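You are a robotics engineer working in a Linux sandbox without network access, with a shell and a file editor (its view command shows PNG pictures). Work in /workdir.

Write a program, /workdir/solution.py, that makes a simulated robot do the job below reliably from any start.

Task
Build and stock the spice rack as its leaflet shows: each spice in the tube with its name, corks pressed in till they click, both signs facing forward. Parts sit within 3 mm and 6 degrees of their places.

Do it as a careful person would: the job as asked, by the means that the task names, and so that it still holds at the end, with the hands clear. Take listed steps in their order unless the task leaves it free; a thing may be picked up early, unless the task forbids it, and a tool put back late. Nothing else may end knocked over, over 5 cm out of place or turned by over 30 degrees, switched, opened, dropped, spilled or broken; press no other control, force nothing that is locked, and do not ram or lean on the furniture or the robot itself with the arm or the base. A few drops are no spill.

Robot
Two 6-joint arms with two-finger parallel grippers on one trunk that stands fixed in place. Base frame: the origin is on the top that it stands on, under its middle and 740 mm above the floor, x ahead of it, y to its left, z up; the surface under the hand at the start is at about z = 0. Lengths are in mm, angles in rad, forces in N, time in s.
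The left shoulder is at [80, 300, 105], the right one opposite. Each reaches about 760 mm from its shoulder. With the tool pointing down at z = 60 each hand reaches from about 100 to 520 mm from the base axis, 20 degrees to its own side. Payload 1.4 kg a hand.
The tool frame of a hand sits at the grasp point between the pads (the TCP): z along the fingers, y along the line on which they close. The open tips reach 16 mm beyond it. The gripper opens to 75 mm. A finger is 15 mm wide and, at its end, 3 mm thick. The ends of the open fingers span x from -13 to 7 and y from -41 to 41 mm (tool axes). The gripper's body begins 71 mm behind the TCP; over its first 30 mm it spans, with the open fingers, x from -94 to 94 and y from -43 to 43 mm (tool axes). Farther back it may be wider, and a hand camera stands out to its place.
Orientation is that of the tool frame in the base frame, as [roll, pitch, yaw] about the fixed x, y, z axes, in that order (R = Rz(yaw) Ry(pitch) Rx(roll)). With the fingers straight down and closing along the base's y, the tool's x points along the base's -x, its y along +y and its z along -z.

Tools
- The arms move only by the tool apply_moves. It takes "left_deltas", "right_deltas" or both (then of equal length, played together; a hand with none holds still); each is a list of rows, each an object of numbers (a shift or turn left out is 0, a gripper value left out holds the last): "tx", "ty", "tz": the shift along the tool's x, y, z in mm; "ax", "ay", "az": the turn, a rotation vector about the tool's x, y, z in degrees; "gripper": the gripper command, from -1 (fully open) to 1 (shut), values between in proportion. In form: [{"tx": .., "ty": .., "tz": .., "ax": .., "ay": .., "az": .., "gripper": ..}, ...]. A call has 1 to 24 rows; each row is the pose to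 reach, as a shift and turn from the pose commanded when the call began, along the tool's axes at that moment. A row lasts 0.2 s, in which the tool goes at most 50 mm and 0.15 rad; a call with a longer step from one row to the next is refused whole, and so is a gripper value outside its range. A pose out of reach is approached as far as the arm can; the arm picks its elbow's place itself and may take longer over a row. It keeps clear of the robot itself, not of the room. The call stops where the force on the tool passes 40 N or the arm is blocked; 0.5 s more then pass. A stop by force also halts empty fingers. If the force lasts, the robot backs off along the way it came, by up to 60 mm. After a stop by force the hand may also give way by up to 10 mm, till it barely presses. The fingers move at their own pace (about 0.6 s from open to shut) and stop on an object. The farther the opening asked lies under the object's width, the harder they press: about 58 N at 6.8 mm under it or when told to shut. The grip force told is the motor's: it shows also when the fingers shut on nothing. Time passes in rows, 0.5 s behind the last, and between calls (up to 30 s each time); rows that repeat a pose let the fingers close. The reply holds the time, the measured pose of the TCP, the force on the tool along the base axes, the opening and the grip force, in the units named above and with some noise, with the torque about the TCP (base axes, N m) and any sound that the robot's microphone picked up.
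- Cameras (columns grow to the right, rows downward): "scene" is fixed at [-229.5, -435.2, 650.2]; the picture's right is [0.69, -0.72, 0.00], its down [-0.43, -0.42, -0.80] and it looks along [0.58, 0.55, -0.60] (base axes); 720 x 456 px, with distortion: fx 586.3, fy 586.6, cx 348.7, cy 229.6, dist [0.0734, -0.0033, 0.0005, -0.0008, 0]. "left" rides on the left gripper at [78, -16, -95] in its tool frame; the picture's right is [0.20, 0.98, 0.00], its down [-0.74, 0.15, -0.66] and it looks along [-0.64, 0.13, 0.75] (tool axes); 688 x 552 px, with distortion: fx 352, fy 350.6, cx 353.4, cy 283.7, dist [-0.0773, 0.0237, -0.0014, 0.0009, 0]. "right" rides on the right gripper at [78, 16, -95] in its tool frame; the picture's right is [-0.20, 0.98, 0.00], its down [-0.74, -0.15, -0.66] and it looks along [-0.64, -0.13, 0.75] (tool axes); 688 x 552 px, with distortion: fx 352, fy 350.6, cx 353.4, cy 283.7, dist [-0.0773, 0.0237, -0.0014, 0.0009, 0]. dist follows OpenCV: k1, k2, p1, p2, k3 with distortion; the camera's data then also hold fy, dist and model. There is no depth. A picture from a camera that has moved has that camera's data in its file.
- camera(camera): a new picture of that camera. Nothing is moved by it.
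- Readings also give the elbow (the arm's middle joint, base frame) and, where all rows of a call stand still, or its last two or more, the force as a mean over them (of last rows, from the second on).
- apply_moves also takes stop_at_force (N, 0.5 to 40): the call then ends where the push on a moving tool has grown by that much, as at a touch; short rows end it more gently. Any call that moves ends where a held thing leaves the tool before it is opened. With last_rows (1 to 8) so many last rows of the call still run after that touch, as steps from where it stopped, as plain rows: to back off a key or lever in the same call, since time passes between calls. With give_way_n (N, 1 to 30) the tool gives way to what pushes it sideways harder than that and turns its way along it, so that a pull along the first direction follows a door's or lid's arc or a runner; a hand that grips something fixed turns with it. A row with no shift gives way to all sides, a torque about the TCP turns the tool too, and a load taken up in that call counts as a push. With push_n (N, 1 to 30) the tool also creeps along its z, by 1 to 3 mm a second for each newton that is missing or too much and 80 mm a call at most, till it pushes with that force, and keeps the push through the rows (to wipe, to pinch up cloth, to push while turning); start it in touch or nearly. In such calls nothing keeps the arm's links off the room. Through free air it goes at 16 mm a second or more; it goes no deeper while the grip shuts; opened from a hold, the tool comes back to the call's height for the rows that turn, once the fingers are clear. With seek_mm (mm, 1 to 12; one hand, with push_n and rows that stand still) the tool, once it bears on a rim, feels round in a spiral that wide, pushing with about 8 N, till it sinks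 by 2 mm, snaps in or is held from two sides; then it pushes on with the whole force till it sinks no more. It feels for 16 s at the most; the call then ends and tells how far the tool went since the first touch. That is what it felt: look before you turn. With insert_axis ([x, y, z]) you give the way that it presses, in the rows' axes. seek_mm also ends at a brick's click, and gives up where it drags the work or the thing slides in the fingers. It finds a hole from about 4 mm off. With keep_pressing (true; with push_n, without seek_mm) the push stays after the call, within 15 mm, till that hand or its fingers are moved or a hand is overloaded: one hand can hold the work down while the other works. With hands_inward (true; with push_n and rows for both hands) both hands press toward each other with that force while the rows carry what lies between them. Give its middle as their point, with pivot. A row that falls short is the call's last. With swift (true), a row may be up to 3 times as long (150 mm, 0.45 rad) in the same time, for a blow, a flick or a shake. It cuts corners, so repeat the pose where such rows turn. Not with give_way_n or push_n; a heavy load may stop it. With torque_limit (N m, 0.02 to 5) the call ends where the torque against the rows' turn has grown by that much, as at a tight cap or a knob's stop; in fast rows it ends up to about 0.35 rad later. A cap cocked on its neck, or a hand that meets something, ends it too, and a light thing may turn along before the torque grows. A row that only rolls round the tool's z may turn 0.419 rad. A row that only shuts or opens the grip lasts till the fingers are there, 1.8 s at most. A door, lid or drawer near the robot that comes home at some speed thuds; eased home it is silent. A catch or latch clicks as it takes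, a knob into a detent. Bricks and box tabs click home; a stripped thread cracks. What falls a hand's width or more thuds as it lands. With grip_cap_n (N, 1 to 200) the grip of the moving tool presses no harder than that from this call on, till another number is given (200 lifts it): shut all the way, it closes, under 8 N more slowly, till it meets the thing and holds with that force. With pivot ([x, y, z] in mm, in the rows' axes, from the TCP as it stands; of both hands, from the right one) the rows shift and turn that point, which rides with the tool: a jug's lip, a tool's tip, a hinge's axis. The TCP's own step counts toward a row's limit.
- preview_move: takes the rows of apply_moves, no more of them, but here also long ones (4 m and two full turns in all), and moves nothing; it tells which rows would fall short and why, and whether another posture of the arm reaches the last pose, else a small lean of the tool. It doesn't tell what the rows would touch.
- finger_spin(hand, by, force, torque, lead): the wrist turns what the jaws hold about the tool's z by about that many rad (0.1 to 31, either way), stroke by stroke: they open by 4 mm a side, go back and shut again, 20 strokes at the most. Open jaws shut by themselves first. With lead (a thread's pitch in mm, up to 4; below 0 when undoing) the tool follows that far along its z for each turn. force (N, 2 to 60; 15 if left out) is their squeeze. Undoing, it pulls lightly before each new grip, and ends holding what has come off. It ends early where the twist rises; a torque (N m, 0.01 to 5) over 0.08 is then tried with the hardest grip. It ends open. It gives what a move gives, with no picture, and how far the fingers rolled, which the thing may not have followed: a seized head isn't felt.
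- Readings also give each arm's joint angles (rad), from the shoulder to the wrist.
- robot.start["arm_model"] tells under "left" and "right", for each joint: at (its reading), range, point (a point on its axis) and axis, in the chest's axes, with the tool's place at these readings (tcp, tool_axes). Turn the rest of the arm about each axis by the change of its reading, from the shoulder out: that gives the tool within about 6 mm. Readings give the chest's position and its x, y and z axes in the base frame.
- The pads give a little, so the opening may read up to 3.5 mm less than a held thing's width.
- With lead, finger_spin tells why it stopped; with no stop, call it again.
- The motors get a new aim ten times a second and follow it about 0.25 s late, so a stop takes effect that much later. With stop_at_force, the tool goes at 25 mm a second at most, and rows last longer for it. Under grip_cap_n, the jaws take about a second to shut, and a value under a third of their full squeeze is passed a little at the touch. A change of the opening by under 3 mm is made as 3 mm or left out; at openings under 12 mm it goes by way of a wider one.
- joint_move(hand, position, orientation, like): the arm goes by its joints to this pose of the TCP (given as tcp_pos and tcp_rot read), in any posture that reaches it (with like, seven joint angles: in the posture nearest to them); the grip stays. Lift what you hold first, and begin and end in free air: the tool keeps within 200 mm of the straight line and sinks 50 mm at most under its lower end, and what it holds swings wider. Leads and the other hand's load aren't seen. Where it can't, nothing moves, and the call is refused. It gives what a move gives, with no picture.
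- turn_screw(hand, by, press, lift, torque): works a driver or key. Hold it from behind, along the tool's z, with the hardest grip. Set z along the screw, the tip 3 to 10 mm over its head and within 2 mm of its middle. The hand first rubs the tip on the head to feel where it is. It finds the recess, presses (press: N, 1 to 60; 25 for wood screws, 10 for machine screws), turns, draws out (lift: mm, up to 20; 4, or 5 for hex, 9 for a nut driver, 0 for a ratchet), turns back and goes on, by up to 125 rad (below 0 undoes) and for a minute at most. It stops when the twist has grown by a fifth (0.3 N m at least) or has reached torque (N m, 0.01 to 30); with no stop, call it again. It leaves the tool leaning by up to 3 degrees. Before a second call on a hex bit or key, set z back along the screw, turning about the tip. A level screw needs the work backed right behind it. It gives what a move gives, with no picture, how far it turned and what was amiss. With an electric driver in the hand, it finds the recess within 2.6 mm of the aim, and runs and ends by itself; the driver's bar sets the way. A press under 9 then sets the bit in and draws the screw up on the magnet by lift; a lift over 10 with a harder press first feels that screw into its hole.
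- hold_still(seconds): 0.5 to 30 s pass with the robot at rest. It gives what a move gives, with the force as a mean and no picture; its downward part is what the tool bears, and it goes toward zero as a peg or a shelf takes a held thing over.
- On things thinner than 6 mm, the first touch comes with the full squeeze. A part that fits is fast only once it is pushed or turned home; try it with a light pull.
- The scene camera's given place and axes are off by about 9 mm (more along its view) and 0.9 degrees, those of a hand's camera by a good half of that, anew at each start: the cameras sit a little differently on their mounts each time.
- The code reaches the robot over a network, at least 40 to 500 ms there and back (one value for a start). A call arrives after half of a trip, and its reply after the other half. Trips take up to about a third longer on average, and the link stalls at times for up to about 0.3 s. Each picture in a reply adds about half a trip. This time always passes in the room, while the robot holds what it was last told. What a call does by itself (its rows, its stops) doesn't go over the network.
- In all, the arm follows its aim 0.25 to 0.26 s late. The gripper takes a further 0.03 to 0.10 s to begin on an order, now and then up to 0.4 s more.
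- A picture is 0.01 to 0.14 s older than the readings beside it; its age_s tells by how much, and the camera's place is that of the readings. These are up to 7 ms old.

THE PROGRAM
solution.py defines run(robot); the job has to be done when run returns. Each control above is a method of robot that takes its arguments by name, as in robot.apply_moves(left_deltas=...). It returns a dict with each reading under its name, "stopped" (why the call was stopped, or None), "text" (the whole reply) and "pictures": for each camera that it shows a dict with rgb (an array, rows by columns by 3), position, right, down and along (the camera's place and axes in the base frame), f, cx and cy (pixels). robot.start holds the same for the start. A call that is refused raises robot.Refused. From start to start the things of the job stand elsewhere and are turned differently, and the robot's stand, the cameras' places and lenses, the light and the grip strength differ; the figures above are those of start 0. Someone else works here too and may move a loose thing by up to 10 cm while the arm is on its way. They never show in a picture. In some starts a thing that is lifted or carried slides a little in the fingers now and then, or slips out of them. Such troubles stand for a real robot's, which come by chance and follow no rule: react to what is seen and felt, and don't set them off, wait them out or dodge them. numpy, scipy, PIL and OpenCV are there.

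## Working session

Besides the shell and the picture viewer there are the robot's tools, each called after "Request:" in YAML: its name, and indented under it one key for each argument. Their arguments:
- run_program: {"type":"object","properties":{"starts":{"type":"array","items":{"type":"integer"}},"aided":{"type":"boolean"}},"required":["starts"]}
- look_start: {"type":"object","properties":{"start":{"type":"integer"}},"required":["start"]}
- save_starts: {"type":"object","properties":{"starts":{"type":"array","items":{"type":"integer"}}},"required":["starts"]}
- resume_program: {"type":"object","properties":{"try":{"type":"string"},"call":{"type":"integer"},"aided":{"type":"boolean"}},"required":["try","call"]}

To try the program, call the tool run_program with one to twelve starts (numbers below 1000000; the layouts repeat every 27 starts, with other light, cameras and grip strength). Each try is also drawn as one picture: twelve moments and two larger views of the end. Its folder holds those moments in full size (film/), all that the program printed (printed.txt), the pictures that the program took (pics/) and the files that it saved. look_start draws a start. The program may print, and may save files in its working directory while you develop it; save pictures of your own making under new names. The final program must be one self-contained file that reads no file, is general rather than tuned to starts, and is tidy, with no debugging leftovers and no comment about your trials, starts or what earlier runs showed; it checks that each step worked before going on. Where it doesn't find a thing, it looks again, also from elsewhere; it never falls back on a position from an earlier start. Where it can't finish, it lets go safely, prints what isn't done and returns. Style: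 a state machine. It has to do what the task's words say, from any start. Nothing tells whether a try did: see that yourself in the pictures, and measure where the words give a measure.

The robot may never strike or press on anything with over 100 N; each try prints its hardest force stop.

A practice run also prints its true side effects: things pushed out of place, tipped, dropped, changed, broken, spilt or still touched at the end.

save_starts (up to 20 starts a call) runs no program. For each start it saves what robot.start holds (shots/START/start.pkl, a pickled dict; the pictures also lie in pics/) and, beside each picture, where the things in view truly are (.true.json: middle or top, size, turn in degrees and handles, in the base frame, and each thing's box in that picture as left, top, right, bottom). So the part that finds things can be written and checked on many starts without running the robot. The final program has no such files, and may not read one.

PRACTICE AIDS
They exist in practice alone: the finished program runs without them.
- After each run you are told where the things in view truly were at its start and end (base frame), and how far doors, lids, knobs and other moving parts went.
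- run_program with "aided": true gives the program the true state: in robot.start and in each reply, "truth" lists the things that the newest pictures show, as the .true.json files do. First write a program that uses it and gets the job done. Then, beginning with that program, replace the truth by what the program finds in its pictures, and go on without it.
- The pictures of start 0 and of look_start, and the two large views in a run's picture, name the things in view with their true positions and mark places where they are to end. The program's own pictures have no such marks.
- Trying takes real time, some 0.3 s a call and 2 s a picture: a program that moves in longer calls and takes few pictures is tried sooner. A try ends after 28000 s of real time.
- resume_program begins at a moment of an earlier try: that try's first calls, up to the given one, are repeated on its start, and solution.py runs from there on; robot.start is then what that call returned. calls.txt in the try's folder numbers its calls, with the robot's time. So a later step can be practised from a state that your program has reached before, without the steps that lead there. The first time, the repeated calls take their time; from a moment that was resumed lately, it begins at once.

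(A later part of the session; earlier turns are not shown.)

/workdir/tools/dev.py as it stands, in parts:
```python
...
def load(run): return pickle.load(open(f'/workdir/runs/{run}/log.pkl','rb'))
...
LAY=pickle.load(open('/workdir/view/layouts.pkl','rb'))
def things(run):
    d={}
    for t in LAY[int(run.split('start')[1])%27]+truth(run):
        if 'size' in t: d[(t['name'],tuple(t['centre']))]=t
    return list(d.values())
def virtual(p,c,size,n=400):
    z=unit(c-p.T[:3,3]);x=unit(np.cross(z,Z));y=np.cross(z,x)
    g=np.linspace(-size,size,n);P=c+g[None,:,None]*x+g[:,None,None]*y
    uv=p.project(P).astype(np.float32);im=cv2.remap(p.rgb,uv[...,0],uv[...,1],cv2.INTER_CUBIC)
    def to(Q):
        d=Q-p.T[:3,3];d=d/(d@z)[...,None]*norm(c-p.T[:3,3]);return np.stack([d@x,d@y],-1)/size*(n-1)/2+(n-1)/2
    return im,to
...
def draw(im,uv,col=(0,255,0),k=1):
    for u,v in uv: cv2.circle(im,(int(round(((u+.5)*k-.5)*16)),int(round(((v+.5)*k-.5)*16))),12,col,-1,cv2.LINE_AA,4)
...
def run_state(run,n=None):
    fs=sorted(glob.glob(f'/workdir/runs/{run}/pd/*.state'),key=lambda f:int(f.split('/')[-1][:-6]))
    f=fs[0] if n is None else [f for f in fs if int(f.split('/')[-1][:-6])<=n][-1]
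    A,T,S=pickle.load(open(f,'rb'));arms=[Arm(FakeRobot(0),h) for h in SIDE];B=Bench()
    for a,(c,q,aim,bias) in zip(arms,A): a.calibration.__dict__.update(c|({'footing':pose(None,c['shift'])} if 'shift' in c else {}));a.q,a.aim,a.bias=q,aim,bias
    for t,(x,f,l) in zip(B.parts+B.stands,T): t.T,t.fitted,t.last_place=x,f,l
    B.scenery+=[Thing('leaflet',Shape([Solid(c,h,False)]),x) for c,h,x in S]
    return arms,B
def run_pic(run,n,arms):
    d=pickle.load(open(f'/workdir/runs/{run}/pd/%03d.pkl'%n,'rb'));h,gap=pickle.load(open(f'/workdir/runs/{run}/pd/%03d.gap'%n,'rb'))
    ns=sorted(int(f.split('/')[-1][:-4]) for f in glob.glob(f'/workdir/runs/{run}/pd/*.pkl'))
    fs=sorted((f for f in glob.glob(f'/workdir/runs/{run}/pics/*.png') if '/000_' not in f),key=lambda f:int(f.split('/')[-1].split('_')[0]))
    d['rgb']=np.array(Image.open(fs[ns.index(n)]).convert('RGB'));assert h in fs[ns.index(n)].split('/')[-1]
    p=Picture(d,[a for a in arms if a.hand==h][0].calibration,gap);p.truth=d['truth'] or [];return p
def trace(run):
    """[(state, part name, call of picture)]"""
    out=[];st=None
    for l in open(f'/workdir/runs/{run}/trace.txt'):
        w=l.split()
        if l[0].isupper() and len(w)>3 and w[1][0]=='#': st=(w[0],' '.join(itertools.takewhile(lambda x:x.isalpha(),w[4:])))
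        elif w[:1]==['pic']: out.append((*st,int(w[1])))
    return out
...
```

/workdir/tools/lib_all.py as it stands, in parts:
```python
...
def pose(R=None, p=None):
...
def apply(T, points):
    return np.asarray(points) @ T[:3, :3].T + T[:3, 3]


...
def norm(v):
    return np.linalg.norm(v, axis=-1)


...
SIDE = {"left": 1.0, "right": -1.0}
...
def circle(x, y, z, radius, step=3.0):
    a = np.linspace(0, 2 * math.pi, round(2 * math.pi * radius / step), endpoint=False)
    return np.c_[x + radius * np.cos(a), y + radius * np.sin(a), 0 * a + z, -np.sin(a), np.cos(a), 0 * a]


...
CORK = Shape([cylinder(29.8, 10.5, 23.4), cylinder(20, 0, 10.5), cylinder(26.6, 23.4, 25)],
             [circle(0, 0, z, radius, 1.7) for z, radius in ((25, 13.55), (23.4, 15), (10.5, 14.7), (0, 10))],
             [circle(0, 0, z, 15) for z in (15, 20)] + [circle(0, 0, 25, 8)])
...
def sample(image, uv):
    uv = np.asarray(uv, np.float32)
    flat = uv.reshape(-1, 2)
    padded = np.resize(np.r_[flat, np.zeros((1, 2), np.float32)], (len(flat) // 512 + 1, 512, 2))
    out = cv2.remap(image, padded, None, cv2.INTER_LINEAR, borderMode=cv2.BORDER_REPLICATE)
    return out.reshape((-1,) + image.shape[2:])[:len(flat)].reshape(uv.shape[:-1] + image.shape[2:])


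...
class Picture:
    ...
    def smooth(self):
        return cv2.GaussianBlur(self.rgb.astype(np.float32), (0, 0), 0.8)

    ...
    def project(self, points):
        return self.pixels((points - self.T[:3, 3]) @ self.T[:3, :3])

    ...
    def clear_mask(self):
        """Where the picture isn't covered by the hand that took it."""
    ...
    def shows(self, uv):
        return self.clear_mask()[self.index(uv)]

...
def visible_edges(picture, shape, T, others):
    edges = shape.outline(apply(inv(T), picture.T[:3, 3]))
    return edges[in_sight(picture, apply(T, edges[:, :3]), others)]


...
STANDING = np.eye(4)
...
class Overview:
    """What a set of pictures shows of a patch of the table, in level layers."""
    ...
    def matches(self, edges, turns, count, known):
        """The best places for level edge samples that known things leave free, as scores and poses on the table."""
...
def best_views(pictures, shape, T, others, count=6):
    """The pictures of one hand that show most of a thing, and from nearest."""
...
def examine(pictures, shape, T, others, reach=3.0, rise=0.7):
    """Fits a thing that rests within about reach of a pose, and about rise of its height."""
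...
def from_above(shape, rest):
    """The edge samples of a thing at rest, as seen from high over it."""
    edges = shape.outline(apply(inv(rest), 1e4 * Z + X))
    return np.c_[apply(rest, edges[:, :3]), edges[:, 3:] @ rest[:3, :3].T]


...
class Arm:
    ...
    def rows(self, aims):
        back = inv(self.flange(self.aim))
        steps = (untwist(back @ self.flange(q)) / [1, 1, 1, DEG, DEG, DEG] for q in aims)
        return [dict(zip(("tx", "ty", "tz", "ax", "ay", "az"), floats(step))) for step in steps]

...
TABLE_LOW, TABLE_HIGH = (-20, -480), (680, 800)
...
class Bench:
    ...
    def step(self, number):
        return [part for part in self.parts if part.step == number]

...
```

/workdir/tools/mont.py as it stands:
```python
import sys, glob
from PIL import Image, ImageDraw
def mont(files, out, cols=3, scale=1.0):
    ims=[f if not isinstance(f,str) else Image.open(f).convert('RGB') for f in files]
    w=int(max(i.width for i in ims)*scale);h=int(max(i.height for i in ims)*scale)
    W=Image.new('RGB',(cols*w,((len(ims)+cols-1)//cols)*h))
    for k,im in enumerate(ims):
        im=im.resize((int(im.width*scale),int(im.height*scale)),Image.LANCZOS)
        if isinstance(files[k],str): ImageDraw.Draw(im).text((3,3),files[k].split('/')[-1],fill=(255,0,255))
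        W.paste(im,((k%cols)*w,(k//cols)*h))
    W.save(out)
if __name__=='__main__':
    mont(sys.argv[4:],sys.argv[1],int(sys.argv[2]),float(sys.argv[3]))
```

```bash
cd /workdir && cat > /tmp/a.py <<'E'
from dev import *
run='040_start216'
last=None
for f in sorted(glob.glob(f'/workdir/runs/{run}/pd/*.pkl')):
    d=pickle.load(open(f,'rb'));n=int(f.split('/')[-1][:-4])
    c=[(t['centre'],t['tilt']) for t in d['truth'] or [] if t['name']=='cork stopper']
    h=pickle.load(open(f[:-4]+'.gap','rb'))[0][0] if os.path.exists(f[:-4]+'.gap') else '?'
    if any(abs(x[0][0]-133)<10 and abs(x[0][1]+118)<10 for x in c): print(n,h,end='; ')
    for x in c:
        if last is None: last=[]
        if x not in last: last.append(x);print('\nnew',n,x)
E
tools/py /tmp/a.py; cat lib/40_vision.py lib/30_shapes.py
```

```text
5 ?; 
new 5 ([218.0, -3.0, 13.0], 0)

new 5 ([133.0, -118.0, 13.0], 0)

new 5 ([144.0, -56.0, 13.0], 0)
7 ?; 9 ?; 15 ?; 17 ?; 19 ?; 22 l; 24 l; 26 l; 28 l; 30 l; 32 l; 34 l; 36 l; 38 l; 40 l; 42 l; 44 l; 46 l; 48 l; 52 r; 54 r; 56 r; 58 r; 60 r; 62 r; 64 r; 66 r; 68 r; 70 r; 74 l; 76 l; 79 r; 81 r; 84 r; 86 r; 88 r; 91 r; 93 r; 95 r; 99 l; 101 l; 103 l; 106 r; 108 r; 111 r; 113 r; 115 r; 118 r; 120 r; 122 r; 125 r; 129 l; 132 l; 134 l; 136 l; 139 l; 142 r; 145 r; 147 r; 150 r; 152 r; 155 r; 160 l; 163 l; 166 l; 170 l; 175 l; 182 l; 184 l; 188 l; 196 l; 199 l; 203 r; 207 r; 212 r; 214 r; 217 r; 222 r; 225 r; 229 l; 233 l; 239 l; 241 l; 243 l; 251 l; 254 l; 258 l; 263 l; 267 l; 269 l; 271 l; 285 l; 288 l; 291 l; 296 l; 300 l; 302 l; 306 l; 322 l; 325 l; 332 r; 336 r; 341 r; 343 r; 347 r; 361 r; 364 r; 368 l; 372 l; 376 l; 378 l; 381 l; 394 l; 397 l; 400 l; 404 l; 409 l; 411 l; 415 l; 429 l; 432 l; 436 l; 440 l; 445 l; 447 l; 451 l; 461 l; 464 l; 466 l; 469 r; 472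 r; 474 r; 476 r; 478 r; 483 l; 488 l; 492 l; 
new 492 ([217.0, -1.0, 30.0], 0)
494 l; 
new 494 ([394.0, 112.0, 136.0], 0)
497 l; 
new 497 ([396.0, 115.0, 130.0], 0)
508 l; 
new 508 ([398.0, 114.0, 117.0], 0)
522 r; 
new 522 ([218.0, -81.0, 13.0], 0)
525 r; 
new 525 ([219.0, -82.0, 13.0], 0)
528 r; 530 r; 532 r; 536 l; 538 l; 542 r; 545 r; 547 r; 550 r; 553 r; 555 r; 557 r; 559 r; 561 r; 563 r; 566 r; 568 r; 573 l; 576 l; 580 l; 585 l; 
new 585 ([219.0, -81.0, 29.0], 1)
587 l; 
new 587 ([402.0, 61.0, 136.0], 0)
591 l; 
new 591 ([404.0, 64.0, 129.0], 0)
604 l; 
new 604 ([405.0, 63.0, 117.0], 0)
608 r; 610 r; 612 r; 614 r; 617 r; 619 r; 623 l; 628 r; 
# ---------------------------------------------------------------------------------------------
# Pictures and edge fitting
# ---------------------------------------------------------------------------------------------

ORIENTATIONS = 8


def told_pose(data):
    u, _, v = np.linalg.svd(np.c_[data["right"], data["down"], data["along"]])
    return pose(u @ v, data["position"])


def sample(image, uv):
    uv = np.asarray(uv, np.float32)
    flat = uv.reshape(-1, 2)
    padded = np.resize(np.r_[flat, np.zeros((1, 2), np.float32)], (len(flat) // 512 + 1, 512, 2))
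    out = cv2.remap(image, padded, None, cv2.INTER_LINEAR, borderMode=cv2.BORDER_REPLICATE)
    return out.reshape((-1,) + image.shape[2:])[:len(flat)].reshape(uv.shape[:-1] + image.shape[2:])


def edge_maps(image, contrast):
    """For each orientation, how clear an edge runs through each pixel, from 0 to 1."""
    gx, gy = (cv2.Sobel(image, -1, *d, scale=1 / 8) for d in ((1, 0), (0, 1)))
    xx, xy, yy = (cv2.transform(a * b, np.ones((1, 3))) for a, b in ((gx, gx), (gx, gy), (gy, gy)))
    level = contrast * (cv2.transform(image, np.full((1, 3), 1 / 3)) + 30)
    angles = np.arange(ORIENTATIONS) * math.pi / ORIENTATIONS
    across = [np.sqrt(np.abs(float(s * s) * xx - float(2 * s * c) * xy + float(c * c) * yy))
              for s, c in zip(np.sin(angles), np.cos(angles))]
    e = np.stack([np.maximum(across[k] - 1.5 * across[k - ORIENTATIONS // 2], 0) / level for k in range(ORIENTATIONS)]) ** 2
    return e / (1 + e)


class Picture:
    """A picture from a hand camera, with the joint angles and the opening that it was taken at."""

    def __init__(self, data, calibration, gap):
        self.rgb = np.ascontiguousarray(data["rgb"], np.uint8)
        self.focal = np.array([data["f"], data.get("fy", data["f"])], float)
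        self.centre = np.array([data["cx"], data["cy"]], float)
        self.dist = np.array(data.get("dist", np.zeros(5)), float)
        self.calibration = calibration
        self.hand = calibration.hand
        self.gap = gap
        self.q = inverse(self.hand, told_pose(data) @ inv(calibration.told_mount))
        self.T = calibration.camera(self.q)
        self.clear = None

    @functools.lru_cache(7)
    def smooth(self):
        return cv2.GaussianBlur(self.rgb.astype(np.float32), (0, 0), 0.8)

    def pixels(self, c):
        """The pixels of points given in the camera's frame."""
        n = np.clip(c[..., :2] / np.maximum(c[..., 2:], 1.0), -3, 3)
        x, y = n[..., 0], n[..., 1]
        k1, k2, p1, p2, k3 = self.dist
        r2 = x * x + y * y
        gain = 1 + r2 * (k1 + r2 * (k2 + r2 * k3))
        bent = np.stack([x * gain + 2 * p1 * x * y + p2 * (r2 + 2 * x * x),
                         y * gain + 2 * p2 * x * y + p1 * (r2 + 2 * y * y)], -1)
        return np.where(c[..., 2:] > 1.0, bent * self.focal + self.centre, -1e3)

    def project(self, points):
        return self.pixels((points - self.T[:3, 3]) @ self.T[:3, :3])

    def rays(self, uv):
        K = np.array([[self.focal[0], 0, self.centre[0]], [0, self.focal[1], self.centre[1]], [0, 0, 1]])
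        return cv2.undistortPoints(np.asarray(uv, float)[:, None], K, self.dist)[:, 0]

    def index(self, uv):
        h, w = self.rgb.shape[:2]
        return np.clip(uv[..., 1] + 0.5, 0, h - 1).astype(int), np.clip(uv[..., 0] + 0.5, 0, w - 1).astype(int)

    def clear_mask(self):
        """Where the picture isn't covered by the hand that took it."""
        if self.clear is None:
            covered = np.zeros(self.rgb.shape[:2], np.uint8)
            for piece in fingers(self.gap) + list(PALM_PIECES):
                uv = self.pixels(apply(inv(self.calibration.mount), piece))
                cv2.fillConvexPoly(covered, cv2.convexHull(np.rint(uv[uv[:, 0] != -1e3]).astype(np.int32)), 1)
            covered[[0, -1]] = covered[:, [0, -1]] = 1
            self.clear = cv2.dilate(covered, np.ones((9, 9), np.uint8)) == 0
        return self.clear

    def shows(self, uv):
        return self.clear_mask()[self.index(uv)]

    def before_hand(self, points, uv):
        """Which of the points, with their pixels, lie between the camera and the hand."""
        inside = ((uv > 5) & (uv < np.array(self.rgb.shape[1::-1]) - 6)).all(-1)
        return inside & (apply(self.calibration.mount @ inv(self.T), points)[..., 0] > 8)

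    @functools.lru_cache(14)
    def edge_strength(self, slack):
        """For each orientation, how clear an edge runs within so many pixels, from 0 to 255."""
        disc = cv2.getStructuringElement(cv2.MORPH_ELLIPSE, (2 * slack + 1, 2 * slack + 1))
        return np.stack([cv2.GaussianBlur(cv2.dilate((255 * e).astype(np.uint8), disc), (0, 0), 0.3 + slack / 2)
                         for e in edge_maps(self.smooth(), 0.03)])

    def edge_score(self, c, along, slack):
        """How clear the edges are at samples that are given in the camera's frame."""
        uv = self.pixels(c)
        d = along[..., :2] * c[..., 2:] - c[..., :2] * along[..., 2:]
        k = np.rint(np.arctan2(d[..., 1], d[..., 0]) * ORIENTATIONS / math.pi).astype(int) % ORIENTATIONS
        return self.edge_strength(slack)[(k, *self.index(uv))] / 255.0, uv

    def nearest_edges(self, uv, normal, reach):
        """For each pixel: the offset along its normal of the best edge near it, and that edge's weight."""
        d = np.arange(-reach - 1.5, reach + 1.6, 0.5)
        sideways = np.array([-1.5, 0, 1.5])[:, None, None, None] * (normal[:, ::-1] * [1, -1])[:, None]
        profile = sample(self.smooth(), uv[:, None] + d[:, None] * normal[:, None] + sideways).mean(0)
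        slope = norm(profile[:, 4:] - profile[:, :-4]) / (0.04 * (profile[:, 2:-2].mean(2) + 30))
        left, mid, right = slope[:, :-2], slope[:, 1:-1], slope[:, 2:]
        d = d[3:-3]
        merit = np.where((mid >= left) & (mid > right), mid / (mid + 4), 0) * np.exp(-(d / reach) ** 2)
        best = np.arange(len(uv)), merit.argmax(1)
        bend = np.minimum(left[best] - 2 * mid[best] + right[best], -1e-6)
        offset = d[best[1]] + np.clip(0.25 * (left[best] - right[best]) / bend, -0.25, 0.25)
        return offset, np.where(merit[best] > 0, mid[best] ** 2 / (mid[best] ** 2 + 1), 0)


@dataclass
class Fit:
    x: np.ndarray
    support: float
    count: int
    information: np.ndarray


def edge_terms(picture, edges, to_camera, x, reach):
    """The misses of edge samples in pixels, their weights and their slopes with respect to x."""
    T = to_camera(x)
    uv = picture.pixels(apply(T, edges[:, :3]))
    tangent = unit(picture.pixels(apply(T, edges[:, :3] + 0.1 * edges[:, 3:6])) - uv)
    normal = tangent[:, ::-1] * [1, -1]
    slopes = [((picture.pixels(apply(to_camera(x + 1e-4 * e), edges[:, :3])) - uv) * normal).sum(1) / 1e-4
              for e in np.eye(len(x))]
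    return *picture.nearest_edges(uv, normal, reach), np.array(slopes).T


def fit_edges(views, x, reaches=(4, 3, 2, 2), mean=0.0):
    """Fits x, in units of its prior's spread, to views given as (picture, edges, x -> pose in the camera)."""
    views = [view for view in views if len(view[1])]
    if not views:
        return Fit(x, 0.0, 0, np.eye(len(x)))
    for reach in reaches:
        miss, weight, J = map(np.concatenate, zip(*(edge_terms(*view, x, reach) for view in views)))
        step = np.zeros(len(x))
        for _ in range(6):
            w = 0.5 * weight / (1 + ((miss - J @ step) / (0.35 * reach)) ** 2) ** 2
            H = (J.T * w) @ J + np.eye(len(x))
            step = np.linalg.solve(H, J.T @ (w * miss) - (x - mean))
        x = x + step
    return Fit(x, float(np.mean(weight * np.exp(-((miss - J @ step) / 1.2) ** 2))), len(miss), H)


def search_edges(views, size, slacks, tries=600):
    """A random search for the x of fit_edges, which narrows round by round."""
    rng = np.random.default_rng(size)
    views = [view for view in views if len(view[1])]
    mean, cov, best = np.zeros(size), 1.5 * np.eye(size), np.zeros(size)
    for slack in slacks:
        xs = np.vstack([best, rng.multivariate_normal(mean, cov, tries)])
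        score = -0.3 * (xs ** 2).sum(1)
        for picture, edges, to_camera in views:
            few = edges[::len(edges) // 120 + 1]
            Ts = np.array([to_camera(x) for x in xs])
            R = Ts[:, :3, :3].transpose(0, 2, 1)
            score += picture.edge_score(few[:, :3] @ R + Ts[:, None, :3, 3], few[:, 3:6] @ R, slack)[0].sum(1)
        elite = xs[np.argsort(-score)[:tries // 25]]
        best, mean, cov = elite[0], elite.mean(0), 1.5 * np.cov(elite.T) + 0.03 * cov
    return best


def in_sight(picture, points, others):
    """Which points the picture shows, with neither the hand nor one of the other things in the way."""
    eye, uv = picture.T[:3, 3], picture.project(points)
    seen = picture.shows(uv) | picture.before_hand(points, uv)
    for other in others:
        if seen.any():
            into = inv(other.T)
            seen &= ~other.shape.hides(apply(into, eye), apply(into, points))
    return seen


def visible_edges(picture, shape, T, others):
    edges = shape.outline(apply(inv(T), picture.T[:3, 3]))
    return edges[in_sight(picture, apply(T, edges[:, :3]), others)]


def locate(pictures, shape, T, spread, others, slacks=(), frame=None):
    """Refines a pose, whose six spreads apply in its own frame or in the given one. Returns it with its fit."""
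    frame = T if frame is None else frame
    rest = inv(frame) @ T

    def at(x):
        return frame @ twist(x * spread) @ rest

    def views(x):
        return [(p, visible_edges(p, shape, at(x), others), lambda x, into=inv(p.T): into @ at(x)) for p in pictures]

    x = search_edges(views(np.zeros(6)), 6, slacks, 300) if slacks else np.zeros(6)
    fit = fit_edges(views(fit_edges(views(x), x, (5, 3)).x), x, (4, 3, 2, 2))
    return at(fit.x), fit


def locate_widely(picture, shape, T, spreads, others, frame, slacks=(6, 3)):
    """Like locate, with ever wider spreads (in mm and degrees). A wider one has to fit clearly better to win."""
    best = None
    for spread in spreads:
        found = locate([picture], shape, T, np.multiply(spread, [1, 1, 1, DEG, DEG, DEG]), others, slacks, frame)
        if best is None or found[1].support * min(found[1].count / (best[1].count + 1), 1) > best[1].support + 0.1:
            best = found
        if best[1].support > 0.75:
            break
        slacks = (slacks[0] + 4, *slacks)
    return best


# ---------------------------------------------------------------------------------------------
# Shapes. An edge sample is a row of a point and a direction.
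# ---------------------------------------------------------------------------------------------


def line(a, b, step=4.0):
    a, b = np.array(a, float), np.array(b, float)
    n = max(1, round(norm(b - a) / step))
    return np.c_[a + ((np.arange(n) + 0.5) / n)[:, None] * (b - a), np.tile(unit(b - a), (n, 1))]


def circle(x, y, z, radius, step=3.0):
    a = np.linspace(0, 2 * math.pi, round(2 * math.pi * radius / step), endpoint=False)
    return np.c_[x + radius * np.cos(a), y + radius * np.sin(a), 0 * a + z, -np.sin(a), np.cos(a), 0 * a]


def rectangle(x, y, z, length, width, corner=0.0, step=4.0):
    p = np.array([[1, 1, 0], [-1, 1, 0], [-1, -1, 0], [1, -1, 0]]) * [length / 2, width / 2, 0] + [x, y, z]
    sides = zip(p, np.roll(p, -1, 0))
    return np.vstack([line(a + corner * unit(b - a), b - corner * unit(b - a), step) for a, b in sides])


def posts(length, width, z0, z1, step=4.0):
    return np.vstack([line((x, y, z0), (x, y, z1), step) for x, y in grid([-1, 1], [-1, 1]) * [length / 2, width / 2]])


@dataclass
class Solid:
    """A box, or an upright cylinder, in the frame of its part."""
    centre: np.ndarray
    half: np.ndarray
    round: bool

    def blocks(self, eye, points, margin):
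        """Which of the points it hides from the eye."""
        o, d, half = eye - self.centre, points - eye + 1e-9, self.half + margin
        a, b = (-half - o) / d, (half - o) / d
        enter, leave = np.minimum(a, b).max(-1), np.maximum(a, b).min(-1)
        if self.round:
            dd, od = (d[..., :2] ** 2).sum(-1), d[..., :2] @ o[:2]
            root = np.sqrt(np.maximum(od * od - dd * (o[:2] @ o[:2] - half[0] ** 2), 0))
            enter, leave = np.maximum(enter, (-od - root) / dd), np.minimum(leave, (-od + root) / dd)
        return (enter < leave) & (enter < 1) & (leave > 0)

    def distance(self, points):
        d = np.abs(points - self.centre) - self.half
        if self.round:
            d = np.stack([norm((points - self.centre)[..., :2]) - self.half[0], d[..., 2]], -1)
        return norm(np.maximum(d, 0)) + np.minimum(d.max(-1), 0)

    def surface(self, step=12.0):
        """Points all over its surface."""
        axes = [np.linspace(-1, 1, math.ceil(2 * h / step) + 1) for h in self.half]
        p = grid(*axes)
        p = p[np.abs(p).max(1) == 1]
        if self.round:
            p[:, :2] = unit(p[:, :2]) * np.abs(p[:, :2]).max(1, keepdims=True)
        return self.centre + p * self.half


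def box(length, width, z0, z1, x=0.0, y=0.0):
    return Solid(np.array([x, y, (z0 + z1) / 2]), np.array([length, width, z1 - z0]) / 2, False)


def cylinder(diameter, z0, z1):
    return Solid(np.array([0, 0, (z0 + z1) / 2]), np.array([diameter, diameter, z1 - z0]) / 2, True)


class Shape:
    """The form of a thing, whose origin is in the middle of its underside.

    Its skin is where its colour is read, and its screens are those of its solids that can't be seen through.
    """

    def __init__(self, solids, edges=(), skin=None, screens=None):
        self.solids = solids
        self.screens = screens or solids
        self.edges = np.vstack([np.zeros((0, 6)), *edges])
        self.cloud = np.vstack([s.surface() for s in solids])
        self.skin = self.cloud if skin is None else np.vstack(skin)[:, :3]
        self.height = self.cloud[:, 2].max()
        self.middle = (self.cloud.min(0) + self.cloud.max(0)) / 2
        self.radius = norm(self.cloud - self.middle).max()
        self.round = solids[0].round

    def blocks(self, eye, points, margin):
        return np.any([s.blocks(eye, points, margin) for s in self.solids], 0)

    def hides(self, eye, points):
        return np.any([s.blocks(eye, points, 0.3) for s in self.screens], 0)

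    def distance(self, points):
        return np.min([s.distance(points) for s in self.solids], 0)

    def outline(self, eye):
        """The edge samples that can be seen from the eye."""
        rows = [self.edges]
        for s in self.solids[:1] if self.round else ():
            turn_away = math.acos(min(1.0, s.half[0] / max(norm(eye[:2]), 1e-6)))
            for a in math.atan2(eye[1], eye[0]) + np.array([-turn_away, turn_away]):
                p = s.centre + s.half[0] * np.array([math.cos(a), math.sin(a), 0])
                rows.append(line(p - s.half[2] * Z, p + s.half[2] * Z, 3.0))
        rows = np.vstack(rows)
        return rows[~self.blocks(eye, rows[:, :3], -0.25)]


MORTISE_X = 90.0
SOCKET_X = (-52.0, 0.0, 52.0)
SLOT_Y = 35.0
BAND = (36.5, 58.3)
HEADLINE_Z = 127.6

BASE = Shape([box(216, 92, 0, 22)],
             [rectangle(0, 0, 22, 216, 92, 6, 6), rectangle(0, 0, 0, 216, 92, 6, 10)]
             + [rectangle(x, 0, 22, 13, 31, 1, 3) for x in (-MORTISE_X, MORTISE_X)]
             + [circle(x, 0, 22, 14.5) for x in SOCKET_X]
             + [line((-half, y + side, 22), (half, y + side, 22), 6)
                for half, y in ((49, SLOT_Y), (29, -SLOT_Y)) for side in (-1.8, 1.8)])
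RAIL = Shape([box(216, 48, 0, 12)],
             [rectangle(0, 0, 12, 216, 48, 6, 6), rectangle(0, 0, 0, 216, 48, 6, 10)]
             + [rectangle(x, 0, 12, 13, 31, 1, 3) for x in (-MORTISE_X, MORTISE_X)]
             + [circle(x, 0, 12, 15) for x in SOCKET_X])
UPRIGHT = Shape([box(12, 46, 11, 59), box(11.6, 30, 0, 70)],
                [posts(12, 46, 12, 58, 3), posts(12, 30, 60, 69, 3), posts(12, 30, 2, 10, 3), rectangle(0, 0, 70, 11, 29, 1, 2.5),
                 rectangle(0, 0, 1, 11, 29, 1, 2.5), rectangle(0, 0, 11, 12, 46, 0, 3)]
                + [line((-6, y, 59), (6, y, 59), 2.5) for y in (-23, 23)]
                + [line((x, 16 * s, 59), (x, 23 * s, 59), 2.5) for x in (-6, 6) for s in (-1, 1)])
TUBE = Shape([cylinder(28, 1.5, 105), cylinder(24, 0, 1.5)],
             [circle(0, 0, z, 14.1, 1.5) for z in BAND] + [circle(0, 0, z, 14) for z in (1.5, 105)] + [circle(0, 0, 105.3, 12)],
             [circle(0, 0, z, 14.1) for z in (39.5, 41.5, 53.5, 55.5)], [cylinder(28, *BAND)])
CORK = Shape([cylinder(29.8, 10.5, 23.4), cylinder(20, 0, 10.5), cylinder(26.6, 23.4, 25)],
             [circle(0, 0, z, radius, 1.7) for z, radius in ((25, 13.55), (23.4, 15), (10.5, 14.7), (0, 10))],
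             [circle(0, 0, z, 15) for z in (15, 20)] + [circle(0, 0, 25, 8)])
BARK, STALK, PODS = (Shape([cylinder(2 * radius, 0, length)],
                           [circle(0, 0, z, radius, 2) for z in (0, length)] + [circle(0, 0, z, 5.8, 2) for z in ties],
                           [circle(0, 0, z, radius) for z in (28, 34, 40, 46, 52, 72, 77)])
                     for radius, length, ties in ((6, 80, ()), (6, 84, ()), (5.3, 84, (18.5, 21.5, 60.5, 63.5))))
HEADER = Shape([box(100, 3, 0, 170)],
               [posts(100, 3, 0, 170, 6), rectangle(0, 0, 0, 100, 3), rectangle(0, 0, 170, 100, 3, 0, 2.5),
                line((-50, -1.5, HEADLINE_Z), (50, -1.5, HEADLINE_Z), 2)])
HEADER_HALO = Shape([box(108, 12, 40, 174)])
PRICE = Shape([box(60, 3, 0, 36)], [posts(60, 3, 0, 36, 2.5)] + [rectangle(0, 0, z, 60, 3, 0, 3) for z in (0, 36)])
CARD_STAND = Shape([box(120, 180, 0, 18), box(106, 16, 18, 40, y=69)],
                   [rectangle(0, 0, 18, 120, 180, 9, 5), rectangle(0, 0, 0, 120, 180, 9, 8)])
FILLING_STAND = Shape([box(112, 250, 0, 18)],
                      [rectangle(0, 0, 18, 112, 250, 9, 6), rectangle(0, 0, 0, 112, 250, 9, 10)]
                      + [circle(-30, y, 18, 14.5) for y in (-90, 0, 90)])
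```

```bash
cd /workdir && cat > /tmp/a.py <<'E'
from dev import *
run='040_start216'
arms,B=run_state(run,72)
P=[run_pic(run,n,arms) for n in list(range(22,49,2))+list(range(52,71,2))]
pickle.dump(0,open('/tmp/x.pkl','wb'))
T=pose(None,(133,-118,0))
ims=[]
for c in ((133,-118,0),(144,-56,0)):
    T=pose(None,c)
    V=best_views(P,CORK,T,B.things())
    s=examine(P,CORK,T,B.things());print(c,s.support,s.T[:3,3],s.tint,[p.hand for p in V])
    for p in V:
        im,to=virtual(p,np.array(c)+12*Z,45,220);im=im.copy()
        draw(im,to(apply(s.T,visible_edges(p,CORK,s.T,B.things())[::3,:3])));ims.append(im)
    while len(ims)%6: ims.append(np.zeros((220,220,3),np.uint8))
ov=Overview(P,TABLE_LOW,TABLE_HIGH)
M=ov.matches(from_above(CORK,STANDING),999,40,B.things())
print([(s,T[:2,3].round().tolist()) for s,T in M])
Image.fromarray(np.vstack([np.hstack(ims[k:k+6]) for k in range(0,len(ims),6)])).save('/workdir/view/a.png')
E
tools/py /tmp/a.py
```

```text
(133, -118, 0) 0.5689705790807651 [ 134.25 -117.09   -0.17] [-0.22 -0.57] ['right', 'right', 'right', 'right', 'right']
(144, -56, 0) 0.5416750498024416 [144.5  -55.09   0.14] [-0.21 -0.57] ['right', 'right', 'right', 'right', 'right', 'right']
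[(1809, [132.0, -118.0]), (1535, [462.0, -350.0]), (1513, [142.0, -55.0]), (1351, [48.0, 570.0]), (1291, [415.0, -372.0]), (1197, [462.0, -280.0]), (1171, [75.0, 570.0]), (1168, [40.0, 532.0]), (1157, [415.0, -260.0]), (1133, [168.0, 528.0]), (1117, [170.0, 592.0]), (1093, [35.0, 702.0]), (1016, [145.0, 600.0]), (997, [160.0, 482.0]), (959, [225.0, -375.0]), (947, [530.0, -458.0]), (878, [45.0, 512.0]), (861, [28.0, 738.0]), (841, [110.0, 718.0]), (833, [170.0, 422.0]), (811, [170.0, 458.0]), (795, [542.0, -462.0]), (792, [110.0, 525.0]), (777, [82.0, 532.0]), (765, [522.0, -335.0]), (761, [255.0, -400.0]), (753, [120.0, 760.0]), (751, [108.0, 545.0]), (739, [508.0, -312.0]), (732, [82.0, 545.0]), (715, [25.0, 765.0]), (708, [465.0, -252.0]), (704, [455.0, -378.0]), (696, [532.0, -312.0]), (696, [535.0, -315.0]), (692, [52.0, 492.0]), (687, [112.0, 560.0]), (686, [90.0, 770.0]), (686, [22.0, 630.0]), (685, [62.0, 735.0])]
```

View /workdir/view/a.png

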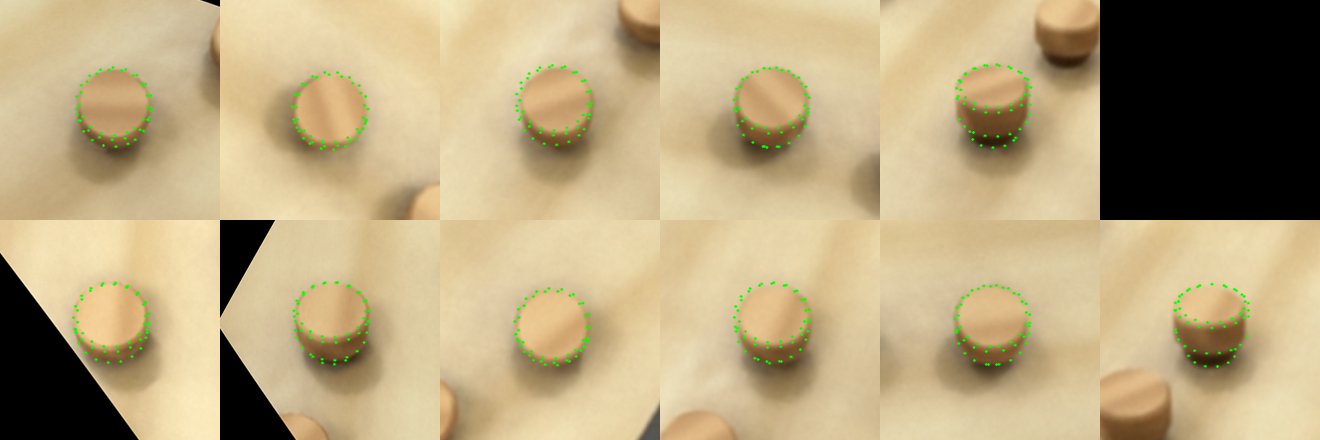

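```bash
cd /workdir && cat tools/par; cat > tools/corkstat.py <<'E'
from dev import *
for run in sys.argv[1:]:
  try:
    tr0=[l for l in open(f'/workdir/runs/{run}/trace.txt')]
    fs=sorted(int(f.split('/')[-1][:-6]) for f in glob.glob(f'/workdir/runs/{run}/pd/*.state'))
    arms,B=run_state(run,fs[0])
    ns=sorted(int(f.split('/')[-1][:-4]) for f in glob.glob(f'/workdir/runs/{run}/pd/*.gap'))[:24]
    P=[run_pic(run,n,arms) for n in ns]
    s=int(run.split('start')[1])
    tr=[t for t in LAY[s%27] if t['name']=='cork stopper']+[t for p in P for t in p.truth if t['name']=='cork stopper']
    for c in B.step(6): c.T=None
    ov=Overview(P,TABLE_LOW,TABLE_HIGH);others=B.things();rows=[]
    cast={}
    for h in SIDE:
        Q=[p for p in P if p.hand==h]
        px=np.log(np.concatenate([p.rgb[p.clear_mask()][::50] for p in Q])+8.0)
        cast[h]=np.median(px[:,1:]-px[:,:1],0)
    for sc,T in ov.matches(from_above(CORK,STANDING),999,14,others):
        e=examine(P,CORK,T,others);V=best_views(P,CORK,T,others)
        ok=any(norm(e.T[:2,3]-t['centre'][:2])<8 for t in tr)
        ring=circle(0,0,0,40,10)[:,:3]
        col=np.log(np.vstack([np.ones((1,3))]+[sample(p.smooth(),p.project(apply(T,ring)))[p.shows(p.project(apply(T,ring)))] for p in V])+8)
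        rows.append((run,ok,sc,e.support,e.tint,e.T[:3,3],V[0].hand if V else '',cast,np.median(col[:,1:]-col[:,:1],0)))
    pickle.dump(rows,open(f'/workdir/view/ck_{run}.pkl','wb'))
  except Exception as ex: print(run,repr(ex))
E
time tools/par tools/corkstat.py $(ls runs | grep -E '^(040|033|032|030|028)_')
```

```text
#!/bin/bash
# par script args... : splits args over two processes
s=$1; shift; A=(); B=(); i=0
for a in "$@"; do if ((i++%2)); then B+=($a); else A+=($a); fi; done
/workdir/tools/build.sh
export OMP_NUM_THREADS=1 OPENBLAS_NUM_THREADS=1 PYTHONDONTWRITEBYTECODE=1 PYTHONPATH=$PYTHONPATH:/workdir/tools
python $s ${A[@]} > /tmp/a.txt 2>&1 & python $s ${B[@]} > /tmp/b.txt 2>&1; wait; sort -s -n -k1,1 /tmp/a.txt /tmp/b.txt
real	2m16.545s
user	3m58.292s
sys	0m23.682s
```

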